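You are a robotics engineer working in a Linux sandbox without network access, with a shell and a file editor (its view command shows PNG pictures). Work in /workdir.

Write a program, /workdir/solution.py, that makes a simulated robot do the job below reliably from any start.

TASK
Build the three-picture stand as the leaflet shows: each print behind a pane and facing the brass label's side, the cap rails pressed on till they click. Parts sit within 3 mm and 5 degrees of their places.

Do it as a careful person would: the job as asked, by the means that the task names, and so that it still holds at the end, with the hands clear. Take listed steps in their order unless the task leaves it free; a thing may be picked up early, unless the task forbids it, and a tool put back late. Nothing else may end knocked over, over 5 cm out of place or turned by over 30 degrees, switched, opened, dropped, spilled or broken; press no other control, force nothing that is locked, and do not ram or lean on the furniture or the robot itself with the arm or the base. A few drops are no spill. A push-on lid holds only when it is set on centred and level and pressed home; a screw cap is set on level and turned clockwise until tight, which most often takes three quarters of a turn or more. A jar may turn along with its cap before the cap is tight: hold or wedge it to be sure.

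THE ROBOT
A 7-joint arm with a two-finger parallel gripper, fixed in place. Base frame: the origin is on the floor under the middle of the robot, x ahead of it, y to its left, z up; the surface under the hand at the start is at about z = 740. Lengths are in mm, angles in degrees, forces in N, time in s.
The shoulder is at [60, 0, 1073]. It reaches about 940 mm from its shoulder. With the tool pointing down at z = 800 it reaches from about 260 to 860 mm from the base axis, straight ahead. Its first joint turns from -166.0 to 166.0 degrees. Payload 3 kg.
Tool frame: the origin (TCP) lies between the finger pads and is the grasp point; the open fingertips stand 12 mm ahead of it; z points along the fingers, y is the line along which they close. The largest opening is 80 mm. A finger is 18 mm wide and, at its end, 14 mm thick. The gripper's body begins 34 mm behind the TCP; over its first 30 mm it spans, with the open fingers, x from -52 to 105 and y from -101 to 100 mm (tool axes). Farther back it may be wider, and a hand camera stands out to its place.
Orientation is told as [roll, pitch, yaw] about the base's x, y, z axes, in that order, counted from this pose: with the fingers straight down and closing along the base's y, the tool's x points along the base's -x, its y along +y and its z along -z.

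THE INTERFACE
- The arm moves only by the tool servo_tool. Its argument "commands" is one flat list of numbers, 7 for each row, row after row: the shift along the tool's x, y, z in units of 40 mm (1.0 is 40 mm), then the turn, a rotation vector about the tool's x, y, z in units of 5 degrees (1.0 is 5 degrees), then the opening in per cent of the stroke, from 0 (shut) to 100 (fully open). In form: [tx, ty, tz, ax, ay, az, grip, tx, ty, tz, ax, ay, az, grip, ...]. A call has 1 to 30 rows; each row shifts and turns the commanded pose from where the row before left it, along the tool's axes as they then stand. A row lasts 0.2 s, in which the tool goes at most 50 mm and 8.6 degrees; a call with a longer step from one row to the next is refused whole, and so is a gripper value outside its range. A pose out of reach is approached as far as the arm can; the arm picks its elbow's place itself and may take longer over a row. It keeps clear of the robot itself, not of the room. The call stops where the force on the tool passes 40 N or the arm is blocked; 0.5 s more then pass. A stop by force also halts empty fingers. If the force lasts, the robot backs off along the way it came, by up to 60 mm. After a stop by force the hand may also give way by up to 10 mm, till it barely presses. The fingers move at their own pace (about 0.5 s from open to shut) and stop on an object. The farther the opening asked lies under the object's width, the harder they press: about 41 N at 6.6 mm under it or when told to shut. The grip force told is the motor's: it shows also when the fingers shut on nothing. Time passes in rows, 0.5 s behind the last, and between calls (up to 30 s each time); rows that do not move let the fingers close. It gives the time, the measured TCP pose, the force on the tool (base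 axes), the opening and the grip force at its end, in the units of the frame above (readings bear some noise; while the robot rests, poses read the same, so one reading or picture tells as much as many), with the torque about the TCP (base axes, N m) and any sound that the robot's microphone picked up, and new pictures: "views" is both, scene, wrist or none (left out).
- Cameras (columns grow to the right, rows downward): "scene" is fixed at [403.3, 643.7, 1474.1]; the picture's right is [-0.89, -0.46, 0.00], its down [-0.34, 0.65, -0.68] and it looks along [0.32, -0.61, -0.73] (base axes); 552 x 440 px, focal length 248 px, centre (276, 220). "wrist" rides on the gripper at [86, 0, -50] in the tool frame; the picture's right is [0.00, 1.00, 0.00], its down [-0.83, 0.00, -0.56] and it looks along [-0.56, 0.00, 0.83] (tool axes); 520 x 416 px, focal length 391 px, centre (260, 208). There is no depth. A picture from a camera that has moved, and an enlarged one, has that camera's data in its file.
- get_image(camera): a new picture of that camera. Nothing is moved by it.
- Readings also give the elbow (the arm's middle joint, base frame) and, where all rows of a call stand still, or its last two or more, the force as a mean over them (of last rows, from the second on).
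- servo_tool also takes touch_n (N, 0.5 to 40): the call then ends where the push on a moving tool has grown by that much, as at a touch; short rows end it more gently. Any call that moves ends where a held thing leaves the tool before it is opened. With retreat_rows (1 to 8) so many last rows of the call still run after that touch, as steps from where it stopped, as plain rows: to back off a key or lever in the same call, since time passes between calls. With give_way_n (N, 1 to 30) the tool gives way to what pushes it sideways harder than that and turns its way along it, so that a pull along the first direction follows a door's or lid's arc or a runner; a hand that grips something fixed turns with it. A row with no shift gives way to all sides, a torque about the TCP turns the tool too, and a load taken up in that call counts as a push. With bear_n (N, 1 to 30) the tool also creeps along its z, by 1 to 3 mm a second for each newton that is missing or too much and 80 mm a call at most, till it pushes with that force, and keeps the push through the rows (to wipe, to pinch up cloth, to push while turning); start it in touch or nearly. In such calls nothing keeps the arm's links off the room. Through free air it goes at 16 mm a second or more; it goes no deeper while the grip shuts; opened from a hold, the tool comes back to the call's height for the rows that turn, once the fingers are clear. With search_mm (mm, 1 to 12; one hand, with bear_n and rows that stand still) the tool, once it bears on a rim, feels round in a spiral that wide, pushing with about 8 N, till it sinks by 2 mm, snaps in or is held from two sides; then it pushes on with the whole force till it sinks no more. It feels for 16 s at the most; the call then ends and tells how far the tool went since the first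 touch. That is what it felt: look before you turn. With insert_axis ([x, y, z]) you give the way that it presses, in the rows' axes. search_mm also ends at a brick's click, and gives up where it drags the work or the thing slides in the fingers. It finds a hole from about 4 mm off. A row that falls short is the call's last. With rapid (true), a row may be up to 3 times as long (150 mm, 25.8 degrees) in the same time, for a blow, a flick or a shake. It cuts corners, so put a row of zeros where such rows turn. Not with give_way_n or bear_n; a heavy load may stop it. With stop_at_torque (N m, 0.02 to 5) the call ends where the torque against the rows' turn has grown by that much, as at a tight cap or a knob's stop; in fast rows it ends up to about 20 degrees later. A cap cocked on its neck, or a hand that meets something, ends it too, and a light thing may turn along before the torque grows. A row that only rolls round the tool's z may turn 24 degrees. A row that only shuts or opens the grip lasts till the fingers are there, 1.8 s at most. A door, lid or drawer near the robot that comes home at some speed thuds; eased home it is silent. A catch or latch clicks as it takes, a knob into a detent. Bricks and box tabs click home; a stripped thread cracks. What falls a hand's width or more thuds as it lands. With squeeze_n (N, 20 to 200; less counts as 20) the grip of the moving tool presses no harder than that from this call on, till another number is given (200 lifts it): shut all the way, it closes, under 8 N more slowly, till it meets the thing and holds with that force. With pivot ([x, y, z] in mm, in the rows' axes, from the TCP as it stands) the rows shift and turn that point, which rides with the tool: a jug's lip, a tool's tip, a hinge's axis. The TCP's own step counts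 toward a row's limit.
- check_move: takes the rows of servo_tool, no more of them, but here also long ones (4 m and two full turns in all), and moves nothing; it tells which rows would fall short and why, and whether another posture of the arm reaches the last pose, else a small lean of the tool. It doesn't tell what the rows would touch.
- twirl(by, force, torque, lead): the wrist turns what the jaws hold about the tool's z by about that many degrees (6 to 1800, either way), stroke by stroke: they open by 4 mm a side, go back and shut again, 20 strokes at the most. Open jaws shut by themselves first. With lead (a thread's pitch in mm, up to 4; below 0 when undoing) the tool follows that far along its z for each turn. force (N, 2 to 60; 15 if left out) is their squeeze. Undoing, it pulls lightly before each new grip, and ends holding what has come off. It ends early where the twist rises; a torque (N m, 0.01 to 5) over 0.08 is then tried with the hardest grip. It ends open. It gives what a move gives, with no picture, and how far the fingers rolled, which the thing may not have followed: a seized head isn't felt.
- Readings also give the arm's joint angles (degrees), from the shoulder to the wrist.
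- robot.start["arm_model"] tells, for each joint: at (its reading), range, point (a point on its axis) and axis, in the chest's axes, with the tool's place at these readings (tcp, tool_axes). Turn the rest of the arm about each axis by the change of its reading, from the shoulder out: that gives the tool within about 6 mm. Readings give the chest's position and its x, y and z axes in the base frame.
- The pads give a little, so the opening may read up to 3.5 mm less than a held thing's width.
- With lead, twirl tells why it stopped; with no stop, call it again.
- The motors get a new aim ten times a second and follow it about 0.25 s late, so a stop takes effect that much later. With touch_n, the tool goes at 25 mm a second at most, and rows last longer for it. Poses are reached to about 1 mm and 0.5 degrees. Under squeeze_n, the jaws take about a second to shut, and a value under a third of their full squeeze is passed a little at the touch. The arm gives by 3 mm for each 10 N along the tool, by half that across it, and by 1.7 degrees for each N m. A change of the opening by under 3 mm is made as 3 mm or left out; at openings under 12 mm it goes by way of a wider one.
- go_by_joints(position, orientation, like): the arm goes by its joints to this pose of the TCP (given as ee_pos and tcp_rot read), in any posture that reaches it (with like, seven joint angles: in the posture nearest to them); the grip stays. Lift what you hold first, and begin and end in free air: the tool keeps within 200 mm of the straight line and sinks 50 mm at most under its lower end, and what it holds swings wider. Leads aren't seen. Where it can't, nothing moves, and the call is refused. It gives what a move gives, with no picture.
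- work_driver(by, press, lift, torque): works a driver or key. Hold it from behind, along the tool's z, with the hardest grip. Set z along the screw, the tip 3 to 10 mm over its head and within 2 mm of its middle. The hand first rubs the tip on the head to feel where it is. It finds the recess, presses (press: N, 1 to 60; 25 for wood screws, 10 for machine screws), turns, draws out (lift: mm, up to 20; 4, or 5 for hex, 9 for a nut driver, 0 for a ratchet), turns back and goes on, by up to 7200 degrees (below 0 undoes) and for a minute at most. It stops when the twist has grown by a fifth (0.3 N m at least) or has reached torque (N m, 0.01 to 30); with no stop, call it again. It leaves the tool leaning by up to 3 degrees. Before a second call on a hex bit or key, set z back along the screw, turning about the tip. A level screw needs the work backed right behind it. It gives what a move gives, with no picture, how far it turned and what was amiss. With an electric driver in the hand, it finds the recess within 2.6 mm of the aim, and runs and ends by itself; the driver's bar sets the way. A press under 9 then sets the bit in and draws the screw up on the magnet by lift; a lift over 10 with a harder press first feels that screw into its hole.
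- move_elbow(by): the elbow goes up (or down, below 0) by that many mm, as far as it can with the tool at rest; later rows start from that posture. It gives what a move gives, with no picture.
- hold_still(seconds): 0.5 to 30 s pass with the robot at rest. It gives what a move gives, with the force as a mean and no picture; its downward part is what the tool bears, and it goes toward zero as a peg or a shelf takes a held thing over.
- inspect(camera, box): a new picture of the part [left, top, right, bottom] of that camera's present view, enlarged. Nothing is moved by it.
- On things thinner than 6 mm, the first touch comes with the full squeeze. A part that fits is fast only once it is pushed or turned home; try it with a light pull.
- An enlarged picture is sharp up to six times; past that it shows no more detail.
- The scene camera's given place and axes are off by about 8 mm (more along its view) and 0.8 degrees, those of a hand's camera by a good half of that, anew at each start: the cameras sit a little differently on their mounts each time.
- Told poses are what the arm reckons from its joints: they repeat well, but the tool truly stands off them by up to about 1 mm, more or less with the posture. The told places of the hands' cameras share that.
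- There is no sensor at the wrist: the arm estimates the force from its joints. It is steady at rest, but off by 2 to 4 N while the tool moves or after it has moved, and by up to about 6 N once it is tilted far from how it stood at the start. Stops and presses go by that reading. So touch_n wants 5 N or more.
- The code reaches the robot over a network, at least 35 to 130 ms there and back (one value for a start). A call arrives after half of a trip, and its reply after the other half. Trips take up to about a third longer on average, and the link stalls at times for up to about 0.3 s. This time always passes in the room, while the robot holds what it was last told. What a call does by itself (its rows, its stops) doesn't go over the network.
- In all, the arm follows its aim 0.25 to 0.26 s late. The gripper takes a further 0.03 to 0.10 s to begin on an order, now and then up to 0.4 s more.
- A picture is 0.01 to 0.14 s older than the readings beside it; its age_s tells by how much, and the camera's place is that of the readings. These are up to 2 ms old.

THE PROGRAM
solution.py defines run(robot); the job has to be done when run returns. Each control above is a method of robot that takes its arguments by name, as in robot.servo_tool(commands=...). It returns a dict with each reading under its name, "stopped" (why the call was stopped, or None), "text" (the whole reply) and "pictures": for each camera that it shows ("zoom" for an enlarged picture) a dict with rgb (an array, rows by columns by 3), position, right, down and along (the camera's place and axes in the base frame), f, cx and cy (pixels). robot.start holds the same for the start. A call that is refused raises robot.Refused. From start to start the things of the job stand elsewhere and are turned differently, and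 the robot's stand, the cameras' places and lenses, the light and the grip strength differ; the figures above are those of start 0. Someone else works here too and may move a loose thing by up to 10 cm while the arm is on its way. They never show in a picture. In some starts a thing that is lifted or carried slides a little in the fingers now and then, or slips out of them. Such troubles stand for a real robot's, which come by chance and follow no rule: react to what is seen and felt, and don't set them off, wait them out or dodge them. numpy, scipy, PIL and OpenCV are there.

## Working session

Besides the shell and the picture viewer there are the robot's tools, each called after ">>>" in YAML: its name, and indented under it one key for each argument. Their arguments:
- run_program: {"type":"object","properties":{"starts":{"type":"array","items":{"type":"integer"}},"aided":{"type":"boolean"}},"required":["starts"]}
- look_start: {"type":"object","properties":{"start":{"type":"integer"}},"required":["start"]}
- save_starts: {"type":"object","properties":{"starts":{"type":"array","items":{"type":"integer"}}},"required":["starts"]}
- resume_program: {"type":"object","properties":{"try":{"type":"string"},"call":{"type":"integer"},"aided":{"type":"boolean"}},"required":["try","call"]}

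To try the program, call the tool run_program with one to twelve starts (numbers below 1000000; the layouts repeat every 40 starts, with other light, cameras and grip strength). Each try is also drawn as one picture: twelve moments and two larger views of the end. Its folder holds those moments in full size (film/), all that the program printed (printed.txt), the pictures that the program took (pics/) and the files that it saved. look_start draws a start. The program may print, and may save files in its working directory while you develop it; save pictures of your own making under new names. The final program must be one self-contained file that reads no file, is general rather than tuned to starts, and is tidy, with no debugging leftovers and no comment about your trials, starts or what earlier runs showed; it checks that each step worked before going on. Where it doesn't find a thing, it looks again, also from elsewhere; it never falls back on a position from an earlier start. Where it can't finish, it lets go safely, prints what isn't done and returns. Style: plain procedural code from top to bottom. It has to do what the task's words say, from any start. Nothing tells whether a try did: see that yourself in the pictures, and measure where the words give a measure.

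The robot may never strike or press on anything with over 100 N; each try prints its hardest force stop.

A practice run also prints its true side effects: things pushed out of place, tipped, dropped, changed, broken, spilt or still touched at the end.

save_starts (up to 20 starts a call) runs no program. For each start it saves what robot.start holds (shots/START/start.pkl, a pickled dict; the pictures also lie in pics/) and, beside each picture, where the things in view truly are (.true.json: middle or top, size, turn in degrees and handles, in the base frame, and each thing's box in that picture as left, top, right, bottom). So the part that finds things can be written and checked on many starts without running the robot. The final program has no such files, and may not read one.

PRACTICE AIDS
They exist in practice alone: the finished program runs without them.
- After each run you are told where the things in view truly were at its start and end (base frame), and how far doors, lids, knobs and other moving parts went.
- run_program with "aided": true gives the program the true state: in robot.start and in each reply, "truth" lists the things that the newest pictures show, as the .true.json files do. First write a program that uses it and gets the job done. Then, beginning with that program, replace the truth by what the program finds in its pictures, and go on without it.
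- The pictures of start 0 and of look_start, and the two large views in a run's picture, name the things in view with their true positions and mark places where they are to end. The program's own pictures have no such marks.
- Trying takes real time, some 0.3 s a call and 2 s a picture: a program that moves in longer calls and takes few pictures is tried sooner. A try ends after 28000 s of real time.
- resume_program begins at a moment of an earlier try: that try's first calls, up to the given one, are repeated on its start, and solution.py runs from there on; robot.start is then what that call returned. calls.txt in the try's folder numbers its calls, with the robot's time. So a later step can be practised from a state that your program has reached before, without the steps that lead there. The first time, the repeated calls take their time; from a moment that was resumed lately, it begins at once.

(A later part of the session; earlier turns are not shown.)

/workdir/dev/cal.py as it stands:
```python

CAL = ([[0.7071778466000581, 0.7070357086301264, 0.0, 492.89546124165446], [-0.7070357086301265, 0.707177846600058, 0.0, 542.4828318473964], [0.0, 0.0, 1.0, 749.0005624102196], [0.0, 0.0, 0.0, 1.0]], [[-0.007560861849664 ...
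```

```bash
cd /workdir; ls; cat build.sh; wc -l src/*; cat src/a_base.py
```

```text
__pycache__
build.sh
dev
final.py
lay.py
lay2.py
pics
runs
shots
solution.py
src
start0
#!/bin/sh
cd /workdir
cat src/a_base.py src/b_find.py src/c_job.py > final.py
if [ "$1" = final ]; then cp final.py solution.py; else cat final.py dev/hooks.py "$@" > solution.py; fi
python3 -m py_compile solution.py && wc -l final.py
  264 src/a_base.py
  224 src/b_find.py
  228 src/c_job.py
  716 total
"""Build the three-picture stand: frames, prints, panes, cap rails, pillars.

Places are given in the board's frame, whose origin is on the felt under the middle of the
plinth: u runs along the plinth, v away from the label's side, z up. Poses are 4 x 4 matrices.
"""
from types import SimpleNamespace

import cv2
import numpy as np
from scipy import ndimage
from scipy.optimize import least_squares
from scipy.spatial.transform import Rotation

inv = np.linalg.inv
state = SimpleNamespace()

# The job board and its parts, in mm.
FELT_Z = 749
SLOTS = (-102, 0, 102)
PRINT_COLOURS = ('red', 'blue', 'yellow')       # slot by slot, as the leaflet shows them
HOLES = (-170, 170)
ROWS = (-165, -55, 55)                          # v of the holders, nearest first
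FRAME_U, PRINT_U, PANE_U, PILLAR_U = 265, -265, -375, 375
PILLAR_ROWS = (-75, 25)
HOLDER_TOP, PLINTH_TOP, SOCKET_FLOOR, SOCKET_DEPTH = 20, 30, 16, 14
GROOVE_V, GROOVE_FLOOR = 2.2, 33
POST_TOP, TENON_TOP, SHEET_TOP, CAP_TOP, PILLAR_TOP = 126, 134, 133, 141, 139
LABEL_EDGES = np.array([[[-43, -35.3, 31], [43, -35.3, 31]], [[-43, -18.7, 31], [43, -18.7, 31]],
                        [[-45.3, -34, 31], [-45.3, -20, 31]], [[45.3, -34, 31], [45.3, -20, 31]]])
# The parts: their shape as boxes (middle, size) from the middle of the underside, the width that
# the shut fingers read, the opening round them, and the tool's height for carrying them.
FRAME = SimpleNamespace(name='frame', width=12.7, opening=38, carry=255,
                        shape=[((-39.5, 0, 55), (13, 18, 110)), ((39.5, 0, 55), (13, 18, 110))])
SHEET = SimpleNamespace(name='sheet', width=1.5, opening=26, carry=255, shape=[((0, 0, 50), (74, 2, 100))])
CAP = SimpleNamespace(name='cap rail', width=17.3, opening=42, carry=185, shape=[((0, 0, 7.5), (92, 18, 15))])
PILLAR = SimpleNamespace(name='pillar', width=11.3, opening=38, carry=260, shape=[((0, 0, 58), (12, 1, 82))])

# The robot.
FINGERTIP = 12
TRAVEL_Z = 170
LONGEST_STRETCH = 708
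TRIES = 4
NUDGES = ((0, 0), (0, 0.7), (0, -0.7), (1.3, 0), (-1.3, 0), (0, 1.3), (0, -1.3), (1.3, 0.8), (1.3, -0.8),
          (-1.3, 0.8), (-1.3, -0.8), (2.6, 0), (-2.6, 0))


class Unfinished(Exception):
    """A step can't be done."""


# ---------------------------------------------------------------- poses

def pose(x=0.0, y=0.0, z=0.0, rx=0.0, ry=0.0, rz=0.0):
    T = np.eye(4)
    T[:3, :3] = Rotation.from_euler('xyz', [rx, ry, rz], degrees=True).as_matrix()
    T[:3, 3] = x, y, z
    return T


def at(T, points):
    return np.asarray(points, float) @ T[:3, :3].T + T[:3, 3]


def yaw_of(T):
    return np.degrees(np.arctan2(T[1, 0], T[0, 0]))


def turn_between(A, B):
    return Rotation.from_matrix(A[:3, :3].T @ B[:3, :3]).as_rotvec(degrees=True)


def hand(u, v, z, turn=0.0, lean=0.0):
    """Tool pointing down. Unturned, it closes along v with its camera toward +u; lean tips it to look ahead."""
    return pose(u, v, z, 0, lean, turn) @ pose(rx=180)


def viewing(u, v, z, distance, turn=0.0, lean=0.0):
    """Tool pose that puts a point in the middle of the wrist picture."""
    return hand(u, v, z, turn, lean) @ pose(0.56 * distance - 86, 0, 50 - 0.83 * distance)


def tool():
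    return inv(state.board) @ pose(*state.reply['ee_pos'], *state.reply['tcp_rot']) @ pose(ry=180)


def aimed():
    return inv(state.board) @ state.aim


def stretch(T):
    """Distance from the shoulder to the wrist that a tool pose needs."""
    shoulder = at(inv(state.board @ T), [60, 0, 1073])
    return np.hypot(shoulder[2] + 207, np.hypot(shoulder[0], shoulder[1]) - 88)


# ---------------------------------------------------------------- moving

def send(rows, **options):
    for i in range(0, len(rows), 30):
        commands = [float(x) for row in rows[i:i + 30] for x in (*row, state.grip)]
        state.reply = state.robot.servo_tool(commands=commands, views='none', **options)
        state.clicked |= any(sound in state.reply['text'] for sound in ('snap', 'click'))
        if state.reply['stopped']:
            return False
    return True


def rest():
    send([np.zeros(6)] * 2)


def go(*goals, step=40.0, **options):
    """Move through the poses in straight lines; tell whether the last one was reached."""
    way = [aimed(), *goals]
    rows = []
    for A, B in zip(way, way[1:]):
        shift, turn = at(inv(A), B[:3, 3]), turn_between(A, B)
        n = int(max(1, np.ceil(np.linalg.norm(shift) / step), np.ceil(np.linalg.norm(turn) / 8)))
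        rows += [np.r_[Rotation.from_rotvec(-turn * i / n, degrees=True).apply(shift) / 40, turn / 5] / n
                 for i in range(n)]
    arrived = send(rows, **options)
    aim = way[-1]
    if not arrived and 'as much as was asked' in state.reply['stopped']:
        line = way[-1][:3, 3] - way[-2][:3, 3]
        aim = pose(*line * ((tool() - aim)[:3, 3] @ line) / (line @ line)) @ aim
    elif not arrived:
        aim = tool()
    state.aim = state.board @ aim
    return arrived


def settle(goal):
    """Take out what is left of the servo's error."""
    for _ in range(4):
        miss = (tool() - goal)[:3, 3]
        if abs(turn_between(tool(), goal)).max() > 0.45:
            state.aim = state.board @ tool()
        elif abs(miss[:2]).max() > 0.55 or abs(miss[2]) > 1.2:
            state.aim = state.board @ pose(*0.7 * miss) @ goal
        else:
            break
        go(goal)


def feel_down(goal, force=7):
    """Go down to a pose or to a touch; give the height that is left above it."""
    go(goal, step=4, touch_n=force)
    return tool()[2, 3] - goal[2, 3]


def travel(goal, height=TRAVEL_Z):
    """Rise to a height that clears everything, cross over and come down to the pose."""
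    here = aimed()
    if np.hypot(*(goal - here)[:2, 3]) < 10 and abs(turn_between(here, goal)).max() < 10:
        return go(goal)
    way = [pose(z=max(0, height - T[2, 3])) @ T for T in (here, goal)]
    if stretch(way[0]) > LONGEST_STRETCH - 10 and here[2, 3] < height - 40:
        inward = inv(state.board)[:2, 3] - here[:2, 3]
        way[:1] = pose(z=40) @ here, pose(*25 * inward / np.linalg.norm(inward)) @ way[0]
    return go(*way, goal)


def grip(opening):
    state.grip = opening / 0.8
    rest()
    return state.reply['gripper_width']


def holding():
    return state.grip == 0 and state.reply['gripper_width'] > 0.6


# ---------------------------------------------------------------- pictures

def look(around=None):
    """A wrist picture with the camera's pose; enlarged to the points `around` if they are given."""
    rest()
    camera = tool() @ state.mount
    if around is None:
        return dict(state.robot.get_image(camera='wrist')['pictures']['wrist'], pose=camera)
    whole = dict(state.robot.start['pictures']['wrist'], pose=camera)
    full = np.array(whole['rgb'].shape[1::-1])
    seen = pixels(whole, around).reshape(-1, 2)
    low, high = seen.min(0) - 25, seen.max(0) + 25
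    size = full * np.clip(((high - low) / full).max(), 1 / 6, 1)
    low = np.clip((low + high - size) / 2, 0, full - size)
    box = [int(round(x)) for x in (*low, *(low + size))]
    return dict(state.robot.inspect(camera='wrist', box=box)['pictures']['zoom'], pose=camera)


def pixels(pic, points):
    p = at(inv(pic['pose']), points)
    return p[..., :2] / np.maximum(p[..., 2:], 1e-3) * pic['f'] + [pic['cx'] - 0.5, pic['cy'] - 0.5]


def rays(pic, spots):
    q = (np.asarray(spots, float) - [pic['cx'] - 0.5, pic['cy'] - 0.5]) / pic['f']
    return np.concatenate([q, np.ones_like(q[..., :1])], -1) @ pic['pose'][:3, :3].T


def logs(pic):
    return np.log(np.asarray(pic['rgb'], np.float32) + 8)


def sample(image, spots):
    spots = np.asarray(spots, np.float32)
    return cv2.remap(image, spots[..., 0], spots[..., 1], cv2.INTER_LINEAR,
                     borderMode=cv2.BORDER_CONSTANT, borderValue=[np.nan] * 4)


def plan(pic, image, T, xs, ys):
    """The image as it lies on the x-y plane of the pose T."""
    x, y = np.meshgrid(xs, ys)
    return sample(image, pixels(pic, at(T, np.stack([x, y, 0 * x], -1))))


def peak(scores):
    return np.unravel_index(np.argmax(scores), scores.shape)


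def edges_seen(pic, T, boxes, outline=False):
    """The edges of the boxes at pose T that the camera sees, or only those on their outline."""
    eye = at(inv(T), pic['pose'][:3, 3])
    edges = []
    for middle, size in boxes:
        half = np.diag(size) / 2
        for i, j, k in ((0, 1, 2), (1, 2, 0), (2, 0, 1)):
            for a, b in ((-1, -1), (-1, 1), (1, -1), (1, 1)):
                faces = int(a * (eye - middle)[i] > half[i, i]) + int(b * (eye - middle)[j] > half[j, j])
                if size[k] > 12 and (faces == 1 or faces == 2 and not outline):
                    edges.append([middle + a * half[i] + b * half[j] + c * half[k] for c in (-0.9, 0.9)])
    return np.array(edges)


def match_edges(pic, T, edges, reach, above=-1.0):
    """Shift and turn a part by up to reach = (x, y, yaw) till its edges lie on edges of the picture.

    Gives its pose and how well the edges show, from 0 to 1. Points under the height `above` are hidden.
    """
    along = np.linspace(0, 1, 14)[:, None, None]
    points = (edges[:, 0] + along * (edges[:, 1] - edges[:, 0])).reshape(-1, 3)
    run = np.tile(np.diff(pixels(pic, at(T, edges)), axis=1)[:, 0], (len(along), 1))
    shown = at(T, points)[:, 2] > above
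    points, run = points[shown], run[shown] / np.linalg.norm(run[shown], axis=1, keepdims=True)
    per_mm = pic['f'] / np.linalg.norm(T[:3, 3] - pic['pose'][:3, 3])
    image, reach = logs(pic), np.array(reach, float)
    for step in (1.5, 0.5, 0.15):
        blur = max(1.0, 0.6 * step * per_mm)
        gx, gy = (ndimage.gaussian_filter(image, (blur, blur, 0), order=o) * 2.5 * blur
                  for o in ((0, 1, 0), (1, 0, 0)))
        xs, ys, yaws = (step * np.arange(-n, n + 1) for n in np.round(reach / step))
        shifts = np.array([(x, y, 0) for x in xs for y in ys])
        best = []
        for yaw in yaws:
            spots = pixels(pic, at(T, at(pose(rz=yaw), points) + shifts[:, None]))
            x, y = sample(gx, spots), sample(gy, spots)
            across = np.linalg.norm(x * run[:, 1:] - y * run[:, :1], axis=2)
            contrast = np.nan_to_num(across - np.linalg.norm(x * run[:, :1] + y * run[:, 1:], axis=2))
            scores = (contrast / (abs(contrast) + 0.3)).mean(1)
            best.append((scores.max(), yaw, *shifts[scores.argmax()]))
        score, yaw, x, y, _ = max(best)
        T, reach = T @ pose(x, y, rz=yaw), np.minimum(reach, 1.2 * step)
    return T, score
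```

```bash
cd /workdir; cat src/b_find.py
```

```text
# ---------------------------------------------------------------- the board and the plinth

def find_board():
    """Rough pose of the board in the base frame, from its blue felt in the scene picture."""
    pic = state.robot.get_image(camera='scene')['pictures']['scene']
    pic['pose'] = pose(*pic['position'])
    pic['pose'][:3, :3] = Rotation.from_matrix(np.array([pic['right'], pic['down'], pic['along']]).T).as_matrix()
    colour = logs(pic)
    blue = np.clip(colour[..., 2] - colour[..., 0], -0.4, 0.15)
    grid = np.arange(-1300, 1300, 5.0)

    def best_at(yaw):
        view = np.nan_to_num(plan(pic, blue, pose(z=FELT_Z, rz=yaw), grid, grid), nan=-0.15)
        long, short = cv2.blur(view, (165, 5)), cv2.blur(view, (5, 59))
        sides = [np.roll(long, 28 * k, 0) - np.roll(long, 34 * k, 0) for k in (-1, 1)]
        sides += [np.roll(short, 81 * k, 1) - np.roll(short, 87 * k, 1) for k in (-1, 1)]
        scores = (np.mean(sides, 0) + np.min(sides, 0)) / 2 + 0.3 * np.minimum(cv2.blur(view, (165, 59)), 0)
        i, j = peak(scores)
        return scores[i, j], yaw, grid[j], grid[i]

    rough = max(best_at(yaw) for yaw in range(0, 180, 3))[1]
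    _, yaw, x, y = max(best_at(yaw) for yaw in rough + np.arange(-2, 2.1, 0.5))
    return pose(rz=yaw) @ pose(x, y, FELT_Z, rz=0 if y > 0 else 180) @ pose(y=55)


def brassy(pic):
    colour = logs(pic)
    return colour[..., 1] - 0.7 * colour[..., 2]


def find_label(pic, reach):
    """The plinth's pose by its brass label, and how much the label stands out."""
    image = brassy(pic)
    us, vs = np.arange(-52.0 - reach, 53 + reach), np.arange(-15.0 - reach, 16 + reach)
    best = []
    for yaw in range(-4, 5):
        view = plan(pic, image, pose(0, -27, 31, rz=yaw), us, vs)
        view = np.nan_to_num(view, nan=np.median(image))
        label, both = (cv2.boxFilter(view, -1, size, normalize=False) for size in ((89, 15), (101, 27)))
        scores = (label / (89 * 15) - (both - label) / (101 * 27 - 89 * 15))[15:-15, 52:-52]
        i, j = peak(scores)
        best.append((scores[i, j], yaw, us[52 + j], vs[15 + i]))
    score, yaw, u, v = max(best)
    return pose(0, -27, rz=yaw) @ pose(u, v + 27), score


def trace_edge(image, a, b, bright, reach):
    """Two pixels on the straight edge near the line a-b whose bright side faces the pixel `bright`."""
    normal = np.array([a[1] - b[1], b[0] - a[0]]) / np.linalg.norm(b - a)
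    normal *= np.sign((bright - a) @ normal)
    along = np.linspace(0, 1, int(np.clip(np.linalg.norm(b - a), 6, 60)))
    across = np.arange(-reach - 3, reach + 3.01, 0.25)
    strip = sample(image, a + along[:, None, None] * (b - a) + across[:, None] * normal)
    inside = np.isfinite(strip).all(1)
    if inside.sum() < 5:
        return None
    along = along[inside]
    rise = 4 * ndimage.gaussian_filter1d(strip[inside], 3.0, axis=1, order=1, mode='nearest')
    w = np.linspace(-0.5, 0.5, len(along))
    rows, columns = np.arange(len(along))[:, None], np.arange(12, len(across) - 12)
    tilts = np.arange(-reach, reach + 0.01, 0.5)

    def slanted(middles, tilt):
        return np.clip(np.rint(middles + 4 * tilt * w[:, None]).astype(int), 0, len(across) - 1)

    scores = np.array([rise[rows, slanted(columns, tilt)].mean(0) for tilt in tilts])
    i, j = peak(scores)
    if scores[i, j] < 0.05:
        return None
    near = slanted(columns[j] + np.arange(-6, 7), tilts[i])
    crest = np.maximum(rise[rows, near] - 0.5 * rise[rows, near].max(1, keepdims=True), 0) + 1e-9
    offsets = (crest * across[near]).sum(1) / crest.sum(1)
    weights = strength = np.minimum(crest.max(1), np.median(crest.max(1)))
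    for _ in range(4):
        line = np.polyfit(w, offsets, 1, w=weights)
        weights = strength / (1 + ((offsets - np.polyval(line, w)) / 0.4) ** 2)
    ends = np.array([[-0.35], [0.35]])
    return a + np.interp(ends, w, along) * (b - a) + np.polyval(line, ends) * normal


def find_hole(pic, T):
    """The pixel in the middle of the pillar hole near the pose T."""
    grid = np.arange(-12, 12.01, 0.25)
    view = plan(pic, logs(pic).mean(2), T, grid, grid)
    if not np.isfinite(view).all():
        return None
    radius = np.hypot(*np.meshgrid(grid[20:-20], grid[20:-20]))
    rim, bore = (radius > 5) & (radius < 6.5), (radius > 2.5) & (radius < 4)
    scores = cv2.filter2D(view, -1, np.float32(rim / rim.sum() - bore / bore.sum()))[28:-28, 28:-28]
    if scores.max() < 0.4:
        return None
    i, j = ndimage.center_of_mass(np.maximum(scores - 0.9 * scores.max(), 0))
    return pixels(pic, at(T, [j / 4 - 5, i / 4 - 5, 0]))


def plinth_marks(pic, T, reach):
    """The label's edges and the pillar holes, each with the pixels where the picture shows it."""
    image, middle = brassy(pic), pixels(pic, at(T, [0, -27, 31]))
    edges = [(edge, trace_edge(image, *pixels(pic, at(T, edge)), middle, reach)) for edge in LABEL_EDGES]
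    holes = [([u, 0, PLINTH_TOP], find_hole(pic, T @ pose(u, 0, PLINTH_TOP))) for u in HOLES]
    return [[(mark, seen) for mark, seen in marks if seen is not None] for marks in (edges, holes)]


def mark_misses(pic, T, marks):
    """By how many mm the marks of a plinth at the pose T miss their pixels."""
    eye, misses = pic['pose'][:3, 3], [np.zeros(0)]
    for edge, seen in marks[0]:
        a, b = at(T, edge) - eye
        normal = np.cross(a, b) / np.linalg.norm(np.cross(a, b))
        misses.append(rays(pic, seen) @ normal * ((a + b) / 2 @ pic['pose'][:3, 2]))
    for hole, seen in marks[1]:
        ray, offset = rays(pic, seen), at(T, hole) - eye
        misses.append((ray * offset[2] / ray[2] - offset)[:2])
    return np.concatenate(misses)


def measure_plinth():
    """Find the plinth; views from several sides give both its pose and the wrist camera's true mount."""
    for u, distance in ((0, 380), (0, 300), (-80, 400), (80, 400)):
        travel(viewing(u, 0, 31, distance, -90))
        T, score = find_label(look(), 60)
        if score < 0.15:
            state.board = find_board()
            continue
        state.board = state.board @ T
        pics = []
        for view in ((0, 0, 31, 380, -90), (0, -15, 31, 230, -150), (0, -15, 31, 230, -90, -15),
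                     (0, -15, 31, 230, 35), (90, -10, 31, 230), (0, -15, 31, 300), (-90, -10, 31, 230),
                     (0, -15, 31, 230, 0, -25)):
            travel(viewing(*view))
            pics.append(look())
        marks = [plinth_marks(pic, find_label(pic, 25)[0], 4) for pic in pics]

        def fitted(x):
            return [dict(pic, pose=pic['pose'] @ pose(*x[:6])) for pic in pics], pose(*x[6:9], rz=x[9])

        def misses(x):
            moved, plinth = fitted(x)
            return np.concatenate([x[:3] / 30, x[3:6] / 3] + [mark_misses(p, plinth, m) for p, m in zip(moved, marks)])

        fit = least_squares(misses, np.zeros(10), loss='soft_l1', f_scale=0.3)
        moved, plinth = fitted(fit.x)
        marks = [plinth_marks(pic, plinth, 2.5) for pic in moved]
        fit = least_squares(misses, fit.x, loss='soft_l1', f_scale=0.3)
        if len(fit.fun) > 50 and np.percentile(abs(fit.fun), 80) < 0.6:
            state.mount = state.mount @ pose(*fit.x[:6])
            state.board = state.board @ fitted(fit.x)[1]
            return
    raise Unfinished('the plinth was not found')


# ---------------------------------------------------------------- finding the parts

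def off_felt(pic):
    """From 0 where the picture shows the board's felt to 1 where it shows something else."""
    colour = ndimage.gaussian_filter(logs(pic), (0.7, 0.7, 0))
    tones = np.dstack([colour[..., 2] - colour[..., 0], colour[..., 1]])
    board = plan(pic, tones, np.eye(4), np.arange(-420, 420, 3.0), np.arange(-210, 100, 3.0)).reshape(-1, 2)
    board = board[np.isfinite(board[:, 0])]
    blue, light = np.median(board[board[:, 0] >= np.median(board[:, 0])], 0)
    return np.clip(np.maximum((blue - tones[..., 0] - 0.3) / 0.2, (tones[..., 1] - light - 0.9) / 0.3), 0, 1)


def spot_caps(pic):
    """Rough poses of the cap rails that lie on the felt in the picture, the plainest first."""
    image, grid = np.float32(off_felt(pic)), np.arange(-440, 440, 2.0)
    x, y = np.meshgrid(grid, grid)
    found = []
    for yaw in range(0, 180, 5):
        T = pose(z=10, rz=yaw)
        view = plan(pic, image, T, grid, grid)
        solid, bare = np.nan_to_num(view, nan=0), 1 - np.nan_to_num(view, nan=1)
        thirds = [np.roll(cv2.blur(solid, (15, 7)), 14 * k, 1) for k in (-1, 0, 1)]
        sides = [np.roll(cv2.blur(bare, (43, 3)), 11 * k, 0) for k in (-1, 1)]
        ends = [np.roll(cv2.blur(bare, (3, 7)), 29 * k, 1) for k in (-1, 1)]
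        scores = np.min(thirds, 0) * (np.sum(sides, 0) + 0.5 * np.sum(ends, 0)) / 3
        u, v, _ = np.moveaxis(at(T, np.stack([x, y, 0 * x], -1)), -1, 0)
        scores *= (abs(u) < 400) & (v > -215) & (v < 105) & ((abs(u) > 190) | (abs(v) > 48))
        tops = (scores > 0.55) & (scores == ndimage.maximum_filter(scores, 15))
        found += [(score, yaw, *place) for score, *place in zip(scores[tops], u[tops], v[tops])]
    caps = []
    for _, yaw, u, v in sorted(found, reverse=True):
        if all(np.hypot(u - T[0, 3], v - T[1, 3]) > 30 for T in caps):
            caps.append(pose(u, v, rz=(yaw + 135) % 180 - 135))
    return caps



def find_cap(near):
    """Pose of a cap rail that lies on the felt, looked for around u = near first."""
    views = [(u, -145, 15, 330) for u in sorted((-130, 0, 130), key=lambda u: abs(u - near))]
    for view in views + [(u, -100, 15, 380, -90) for u in (0, -220, 220)]:
        travel(viewing(*view))
        pic = look()
        for T in sorted(spot_caps(pic), key=lambda T: abs(T[0, 3] - near)):
            T, score = match_edges(pic, T, edges_seen(pic, T, CAP.shape, outline=True), (8, 6, 6))
            if score > 0.47:
                return T
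    raise Unfinished('no cap rail was found')


def find_in_holder(part, u, v):
    """The u of the part that stands in a holder, and the picture that shows it."""
    for view in ((250, -90, 10), (290, -70, 15), (290, -110, 20)):
        travel(viewing(u, v, 60, *view))
        pic = look([[u + x, v, z] for x in (-70, 70) for z in (HOLDER_TOP, 115)])
        edges = edges_seen(pic, pose(u, v), part.shape)
        T, score = match_edges(pic, pose(u, v), edges, (6 if part is PILLAR else 30, 4.5, 1.5), HOLDER_TOP + 2)
        if score > 0.3:
            return T[0, 3], pic
    raise Unfinished(f'no {part.name} was found in its holder')


def flower_colour(pic, u, v):
    """The colour of the flower on the print that stands at u, v."""
    face = plan(pic, logs(pic), pose(u, v - 1, rx=90), np.arange(-34.0, 35), np.arange(30.0, 97)).reshape(-1, 3)
    face = face[np.isfinite(face[:, 0])]
    light = face.sum(1)
    red, green, blue = (face - np.median(face[light >= np.percentile(light, 60)], 0)).T
    shares = dict(red=np.mean(red - green > 0.5), blue=np.mean(blue - red > 0.4) - np.mean((blue - red > 0.4) & (green > blue)),
                  yellow=np.mean((red - blue > 0.6) & (abs(red - green) < 0.45) & (red > green)))
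    colour = max(shares, key=shares.get)
    return colour if shares[colour] > 0.04 else None
```

```bash
cd /workdir; cat src/c_job.py; cat dev/hooks.py; cat dev/res.py; cat dev/mkres.py
```

```text
# ---------------------------------------------------------------- handling

def take(part, G):
    """Come along the fingers to the pose G, grip and lift a little; tell whether the part is held."""
    before = G @ pose(z=-45)
    state.grip = part.opening / 0.8
    if not travel(before):
        return False
    settle(before)
    if go(G, step=5, touch_n=8):
        settle(G)
        if abs(grip(0) - part.width) < 1.2 and go(pose(z=25) @ G, step=10) and holding():
            return True
    grip(part.opening)
    go(before)
    return False


def lower(G, start):
    """Lower the held part from `start` above the pose G; give the height above G at which it stops."""
    above = pose(z=start) @ G
    go(pose(z=(above - aimed())[2, 3]) @ aimed(), above, step=20)
    settle(above)
    return feel_down(pose(z=-3) @ G) - 3


def seat(part, G, depth):
    """Carry the held part to the pose G, where it is `depth` inside its place; tell whether it went in."""
    if not (travel(pose(z=depth + 25) @ G, part.carry) and holding()):
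        return False
    inside = np.clip(depth / 2, 4, 25)
    left = lower(G, depth + 25)
    if left < inside:
        return holding()
    # A part that has slid in the fingers stops early too; the height of the rim tells by how much.
    rim = max(depth, left, lower(pose(y=np.copysign(5, G[1, 3])) @ G, max(left, depth) + 20))
    for du, dv in NUDGES:
        if not holding():
            break
        if lower(pose(du, dv) @ G, rim + 4) < rim - depth + inside:
            return holding()
    return False


def let_go(part):
    grip(part.opening)
    go(aimed() @ pose(z=-45))


def move_part(part, source, target, depth):
    """Take a part at one pose and seat it at another; tell whether it is there, still in the fingers.

    A part that doesn't go in is put back, and the plinth is measured anew.
    """
    if not take(part, source):
        return False
    if seat(part, target, depth):
        return True
    if holding():
        if not seat(part, source, 0 if part is CAP else SOCKET_DEPTH) and holding():
            raise Unfinished(f'the {part.name} goes neither into its place nor back')
        let_go(part)
        measure_plinth()
    return False


def check_height(part, u, top):
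    """Feel with shut fingertips that a part stands no higher than it should; if it does, it gets a light push."""
    G = hand(u, 0, top + FINGERTIP + 1.5, yaw_of(aimed()))
    travel(pose(z=35) @ G)
    grip(0)
    proud = feel_down(G, 12)
    go(pose(z=25) @ G)
    if proud > 1.5:
        raise Unfinished(f'the {part.name} stands too high')


# ---------------------------------------------------------------- the steps

def stand_frame(v, slot):
    """The frame is held across its left post, so that its weight can't turn it in the fingers."""
    for _ in range(TRIES):
        u, _ = find_in_holder(FRAME, FRAME_U, v)
        if move_part(FRAME, hand(u - 39.5, v, 90, -90), hand(slot - 39.5, 0, 90 + SOCKET_FLOOR, -90), SOCKET_DEPTH):
            let_go(FRAME)
            return check_height(FRAME, slot + 39.5, TENON_TOP)
    raise Unfinished('the frame could not be brought into its slot')


def bring_nearer(u, v, column):
    """Move a sheet that only a leaning hand reaches to the nearest holder of its column."""
    grips = [(shift, lean) for shift in (0, 9, 18, 27) for lean in range(10, 56 if column == PANE_U else 36, 5)
             if (37 - shift) * np.sin(np.radians(lean)) + 8 * np.cos(np.radians(lean)) < 31]
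    shift, lean = min(grips, key=lambda g: max(stretch(hand(u + g[0], v, 92, 0, g[1])), LONGEST_STRETCH))
    source, target = hand(u + shift, v, 92, 0, lean), hand(column + shift, ROWS[0], 92, 0, lean)
    if not take(SHEET, source):
        return False
    go(pose(0, -10, 70) @ source)
    if not (holding() and go(pose(z=70) @ target) and seat(SHEET, target, HOLDER_TOP)):
        if holding():
            raise Unfinished('the sheet does not go into the near holder')
        return False
    let_go(SHEET)
    return True


def slide_in_sheet(column, v, slot=None):
    """A print goes down its colour's rear groove; a pane is let go in the front groove just over the print."""
    for _ in range(TRIES + 1):
        u, pic = find_in_holder(SHEET, column, v)
        if column == PRINT_U:
            colour = flower_colour(pic, u, v)
            if colour is None:
                continue
            slot = SLOTS[PRINT_COLOURS.index(colour)]
        if stretch(hand(u, v, 130)) > LONGEST_STRETCH - 3:
            v = ROWS[0] if bring_nearer(u, v, column) else v
            continue
        groove, z = (GROOVE_V, 90 + GROOVE_FLOOR) if column == PRINT_U else (-GROOVE_V, SHEET_TOP + FINGERTIP + 5)
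        if move_part(SHEET, hand(u, v, 90), hand(slot, groove, z), POST_TOP + 90 - z):
            let_go(SHEET)
            return check_height(SHEET, slot, SHEET_TOP)
    raise Unfinished('the sheet could not be brought into its groove')


def cap_grip(T):
    return hand(T[0, 3], T[1, 3], 14, (yaw_of(T) + 135) % 180 - 135)


def hand_fits(G):
    """Whether the gripper at the pose G stays clear of the frames, and its fingers of the plinth."""
    body = at(G, [(x, y, 0) for x in (-33, 33) for y in np.linspace(-102, 102, 9)] + [(106, y, 0) for y in (-30, 30)])
    fingers = at(G, [(x, y, 0) for x in (-10, 10) for y in (-37, 37)])
    return not (any(abs(u) < 155 and v > -14 for u, v, _ in body) or any(abs(u) < 190 and v > -47 for u, v, _ in fingers))


def drag_clear(T):
    """Put the fingertips on a cap rail and draw it over the felt, away from the plinth."""
    G = hand(T[0, 3], T[1, 3], 15 + FINGERTIP, -90)
    state.grip = 0
    travel(pose(z=140) @ G)
    if abs(feel_down(pose(z=-4) @ G) - 4) < 3:
        go(pose(z=-5) @ G, step=4)
        go(hand(np.clip(T[0, 3], -140, 140), -150, G[2, 3] - 5, -90), step=8)
    go(pose(z=40) @ aimed())


def press_cap(slot):
    """Press the cap rail till it clicks: first in the fingers, then with the fingertips on it."""
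    go(pose(z=-20) @ aimed(), step=2, touch_n=30)
    let_go(CAP)
    for u in (slot, slot - 30, slot + 30):
        if state.clicked:
            break
        G = hand(u, 0, CAP_TOP + FINGERTIP)
        travel(pose(z=15) @ G)
        grip(0)
        go(pose(z=-22) @ G, step=2, touch_n=34)
        go(pose(z=15) @ G)
    if not state.clicked:
        raise Unfinished('the cap rail did not click')


def close_frame(slot):
    for _ in range(TRIES + 2):
        T = find_cap(1.25 * slot)
        if not hand_fits(cap_grip(T)):
            drag_clear(T)
            continue
        state.grip = CAP.opening / 0.8
        travel(pose(z=45) @ cap_grip(T))
        pic = look()
        near, score = match_edges(pic, T, edges_seen(pic, T, CAP.shape, outline=True), (15, 6, 6))
        if score < 0.42 or np.linalg.norm((near - T)[:2, 3]) > 8:
            continue
        state.clicked = False
        if move_part(CAP, cap_grip(near), hand(slot, 0, POST_TOP + 14), TENON_TOP - POST_TOP):
            press_cap(slot)
            return check_height(CAP, slot, CAP_TOP)
    raise Unfinished('the cap rail could not be brought onto its frame')


def stand_pillar(v, hole):
    for _ in range(TRIES):
        u, _ = find_in_holder(PILLAR, PILLAR_U, v)
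        if move_part(PILLAR, hand(u, v, 94), hand(hole, 0, 94 + SOCKET_FLOOR), SOCKET_DEPTH):
            let_go(PILLAR)
            return check_height(PILLAR, hole, PILLAR_TOP)
    raise Unfinished('the pillar could not be brought into its hole')


def withdraw():
    """Put down what is still in the fingers and lift the hand clear."""
    if holding():
        travel(hand(0, -150, 255, yaw_of(aimed())), 255)
        feel_down(hand(0, -150, FINGERTIP + 2, yaw_of(aimed())))
        let_go(CAP)
    travel(hand(0, -150, 255, -45))


def run(robot):
    state.robot, state.reply, state.grip, state.clicked = robot, robot.start, 100, False
    state.board, state.mount = np.eye(4), pose(86, 0, -50, -34.15, 0, 90)
    state.aim = tool()
    to_do = ['frames', 'prints', 'panes', 'cap rails', 'pillars']
    try:
        state.board = find_board()
        measure_plinth()
        for v, slot in zip(ROWS, SLOTS[::-1]):
            stand_frame(v, slot)
        to_do.remove('frames')
        for v in ROWS:
            slide_in_sheet(PRINT_U, v)
        to_do.remove('prints')
        for v, slot in zip(ROWS, SLOTS):
            slide_in_sheet(PANE_U, v, slot)
        to_do.remove('panes')
        for slot in SLOTS:
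            close_frame(slot)
        to_do.remove('cap rails')
        for v, hole in zip(PILLAR_ROWS, HOLES):
            stand_pillar(v, hole)
        print('The stand is built.')
    except (Unfinished, robot.Refused) as trouble:
        print(f'Stopped: {trouble}. Not done: {", ".join(to_do)}.')
    withdraw()


# ======== dev hooks
import pickle, time
np.set_printoptions(suppress=True, linewidth=200, precision=1)
_log = open('log.txt', 'w'); _n = [0]; _truth = [None]; _tag = ['']; _notes = []; _calls = [0]
def numbers(T): return np.r_[T[:3, 3], Rotation.from_matrix(T[:3, :3]).as_euler('xyz', degrees=True)]
def log(*a): print(f"[{state.reply['t']:.0f} #{_calls[0]}]", *a, file=_log, flush=True)
def _fmt(x):
    if isinstance(x, np.ndarray) and x.shape == (4, 4): return str(numbers(x @ pose(rx=180) if x[2, 2] < 0 else x))
    if isinstance(x, SimpleNamespace): return x.name
    if isinstance(x, dict): return 'pic'
    if isinstance(x, np.ndarray) and x.size > 8: return 'arr'
    if isinstance(x, (tuple, list)): return '(' + ', '.join(map(_fmt, x)) + ')'
    if isinstance(x, (float, np.floating)): return f'{x:.2f}'
    return str(x)
def _things():
    T = _truth[0]['things'] if isinstance(_truth[0], dict) else _truth[0]
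    return [(t['name'], np.r_[at(inv(state.board), t['centre']), (t['yaw']-yaw_of(state.board)+135) % 180-135, t.get('tilt', 0)]) for t in T or [] if 'centre' in t and 'yaw' in t]
class _Robot:
    def __init__(s, r): s.r = r; s.start = r.start; s.Refused = r.Refused
    def __getattr__(s, name):
        def call(**kw):
            r = getattr(s.r, name)(**kw); _calls[0] += 1
            if r.get('pictures'): _truth[0] = r.get('truth')
            if name == 'servo_tool':
                extra = [l[:90] for l in r['text'].split('\n') if not l.startswith(('t:', 'ee_pos', 'tcp_rot', 'wrist_force', 'moment', 'gripper_w', 'finger_f', 'joint', 'elbow', 'chest', 'mean force'))]
                extra = [e for e in extra if 'as much as was asked' not in e]
                if extra:
                    log('      !!', extra)
                    if not all('snap' in e for e in extra): _notes.append(f"t{r['t']:.0f} {_tag[0]} {[e[:60] for e in extra]}")
            return r
        return call
_look = look
def look(around=None):
    pic = _look(around); _n[0] += 1
    if DUMP: pickle.dump(dict(pic=pic, mount=state.mount, board=state.board, tool=tool(), truth=_truth[0]), open(f'd{_n[0]:03d}_{_tag[0]}.pkl', 'wb'))
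    return pic
def _wrap(name):
    f = globals()[name]
    def g(*a, **k):
        if name in ('measure_plinth', 'stand_frame', 'slide_in_sheet', 'close_frame', 'stand_pillar'): _tag[0] = name.split('_')[-1]; log('>>', name, *map(_fmt, a))
        r = f(*a, **k)
        more = ''
        if name in ('take', 'lower', 'grip', 'feel_down', 'press_cap', 'drag_clear'): more = f"tool {_fmt(tool())} F {state.board[:3, :3].T @ state.reply['wrist_force']} w {state.reply['gripper_width']}"
        if name == 'match_edges' and _truth[0]:
            n, t = min(_things(), key=lambda t: np.linalg.norm(t[1][:2] - r[0][:2, 3])); more = f'd{_n[0]:03d} truth {n} {t}'
        if name == 'measure_plinth': more = f'{_fmt(state.board)} mount {_fmt(inv(pose(86, 0, -50, -34.15, 0, 90)) @ state.mount)}'
        if name == 'match_edges': a = a[1:2]
        log('  ', name, *map(_fmt, a), '->', _fmt(r), more)
        if name in ('take', 'seat', 'bring_nearer') and not r or name == 'drag_clear' or name == 'lower' and r > 3: _notes.append(f"t{state.reply['t']:.0f} {_tag[0]} {name} {_fmt(r)}")
        return r
    globals()[name] = g
for _name in 'measure_plinth stand_frame slide_in_sheet close_frame stand_pillar take lower seat match_edges flower_colour check_height press_cap drag_clear bring_nearer'.split(): _wrap(_name)
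_run = run
def run(robot):
    _run(_Robot(robot))
    if _notes: print(*_notes[:14], sep='\n')
DUMP = True


def resume(robot, dump):
    robot = _Robot(robot)
    state.robot, state.reply, state.clicked = robot, dict(robot.start), False
    state.board, state.mount = np.array(dump[0]), np.array(dump[1])
    state.aim = state.board @ tool()
    state.grip = 0 if state.reply['finger_force'] > 10 else state.reply['gripper_width'] / 0.8
    if 'wrist' not in robot.start['pictures']: robot.start['pictures'] = robot.get_image(camera='wrist')['pictures']
def near_truth(name):
    return [t for n, t in _things() if name in n]
import sys, glob, pickle
d = pickle.load(open(sorted(glob.glob(sys.argv[1]))[0], 'rb'))
open('/workdir/dev/cal.py', 'w').write(f"\nCAL = ({d['board'].tolist()}, {d['mount'].tolist()})\n")
```

```bash
cd /workdir; ls dev; cat dev/x.py; ls runs | tail -30; ls start0/pics
```

```text
base.py
board.py
cal.py
core.py
e1.py
e2.py
e3.py
e4.py
e5.py
hooks.py
mkres.py
mont.py
off.py
planview.py
res.py
show.py
truth.py
vis.py
x.py
def run(robot):
    robot = _Robot(robot)
    state.robot, state.reply, state.grip, state.clicked = robot, robot.start, 100, False
    state.board, state.mount = np.eye(4), pose(86, 0, -50, -34.15, 0, 90)
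    state.aim = tool(); _tag[0] = 'x'
    T = robot.start['truth']; T = T['things'] if isinstance(T, dict) else T
    b = [t for t in T if 'red' in t['name']][0]; c = b['centre']
    state.board = pose(c[0], c[1], 749, rz=b['yaw']) @ pose(265, 55)
    places = [(-265, -165), (-265, -55), (-375, -165), (-375, -55)]
    z = 68; n = 0; events = []
    for u, v in places:
        G = hand(u, v, z); state.grip = 30
        travel(pose(z=50) @ G)
        while n < 50:
            n += 1
            go(G); t0 = state.reply['t']; W = [grip(0)]
            if W[0] < 0.6: events.append(f'n{n} nogrip'); break
            legs = [[pose(z=25) @ G], [hand(u, v, 235), hand(u + 200, v, 235), hand(u, v, 235)]]
            if n % 5 == 0: legs += [[hand(u + 200, v, 235), hand(u, v, 235)] * 3] * 3
            legs += [[pose(z=55) @ G]]
            for k, leg in enumerate(legs):
                ok = go(*leg, step=10 if k == 0 else 40); W.append(state.reply['gripper_width'])
                if not ok or not holding(): break
            if not holding():
                look(); events.append(f"n{n} t{t0:.0f} LOST leg {k} after {state.reply['t'] - t0:.1f}s at {numbers(tool())[:3]} {state.reply['stopped']} {W}"); break
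            settle(pose(z=55) @ G)
            left = feel_down(pose(z=-3) @ G) - 3
            if left > 2.5:
                look(); t = min(_things(), key=lambda t: np.linalg.norm(t[1][:3] - tool()[:3, 3]))[1]
                events.append(f'n{n} t{t0:.0f} left {left:.1f} bottom {t[2] - 50:.0f} du {t[0] - u:.0f} tilt {t[4]} {W}')
                if t[2] - 50 > 10: lower(pose(y=1) @ G, left + 5)
            grip(24)
    print(n, 'lifts', f"{state.reply['t']:.0f}s", *events, sep='\n')
017_start12
017_start13
017_start14
017_start41
018_start0
018_start5
019_start0
019_start2
019_start5
020_start0
021_start0
022_start0
023_start0
024_start1
024_start11
024_start16
024_start18
024_start3
024_start4
024_start41
024_start7
025_start11
026_start11
027_start11
028_start41
029_start41
030_start1
030_start18
030_start41
030_start7
000_scene.json
000_scene.png
000_wrist.json
000_wrist.png
```

View /workdir/start0/pics/000_scene.png

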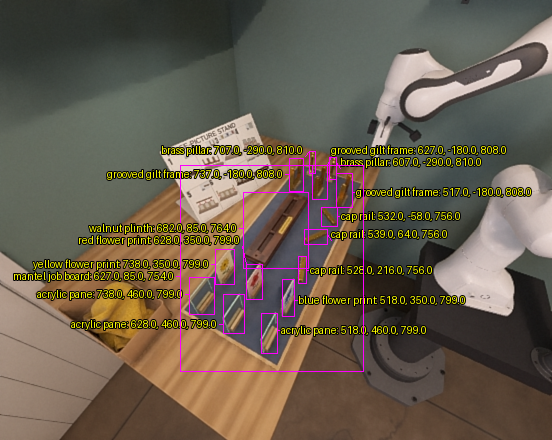

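```bash
cd /workdir; ls pics | head -40; ls runs | head -40; ls runs/001*/pics runs/002*/pics | head -60
```

```text
002_start1
004_start0
005_start0
006_start0
007_start0
007_start1
007_start13
007_start17
007_start24
007_start3
007_start31
007_start6
008_start17
009_start17
010_start17
011_start0
012_start0
012_start1
013_start1
014_start0
014_start1
014_start2
014_start3
015_start1
015_start10
015_start4
015_start5
015_start6
015_start7
015_start8
015_start9
016_start1
017_start1
017_start11
017_start12
017_start13
017_start14
017_start41
018_start0
018_start5
runs/002_start1/pics:
000_scene.json
000_scene.png
000_wrist.json
000_wrist.pngls: cannot access 'runs/001*/pics': No such file or directory
```

```bash
cd /workdir; ls runs/004_start0/pics runs/005_start0/pics | head -70; ls /tmp/*.png 2>/dev/null | head -50
```

```text
runs/004_start0/pics:
000_scene.json
000_scene.png
000_wrist.json
000_wrist.png
001_zoom.json
001_zoom.png
002_zoom.json
002_zoom.png
004_wrist.json
004_wrist.png
007_wrist.json
007_wrist.png
008_zoom.json
008_zoom.png
009_zoom.json
009_zoom.png
010_zoom.json
010_zoom.png
011_zoom.json
011_zoom.png
013_wrist.json
013_wrist.png
015_wrist.json
015_wrist.png
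018_wrist.json
018_wrist.png

runs/005_start0/pics:
000_scene.json
000_scene.png
000_wrist.json
000_wrist.png
002_wrist.json
002_wrist.png
003_zoom.json
003_zoom.png
004_zoom.json
004_zoom.png
005_zoom.json
005_zoom.png
006_zoom.json
006_zoom.png
007_zoom.json
007_zoom.png
008_zoom.json
008_zoom.png
012_wrist.json
012_wrist.png
013_zoom.json
013_zoom.png
014_zoom.json
014_zoom.png
015_zoom.json
015_zoom.png
017_wrist.json
017_wrist.png
018_zoom.json
018_zoom.png
019_zoom.json
019_zoom.png
020_zoom.json
020_zoom.png
021_zoom.json
021_zoom.png
022_zoom.json
022_zoom.png
023_zoom.json
023_zoom.png
027_wrist.json
/tmp/a.png
/tmp/b.png
/tmp/m1.png
/tmp/m2.png
/tmp/m3.png
```

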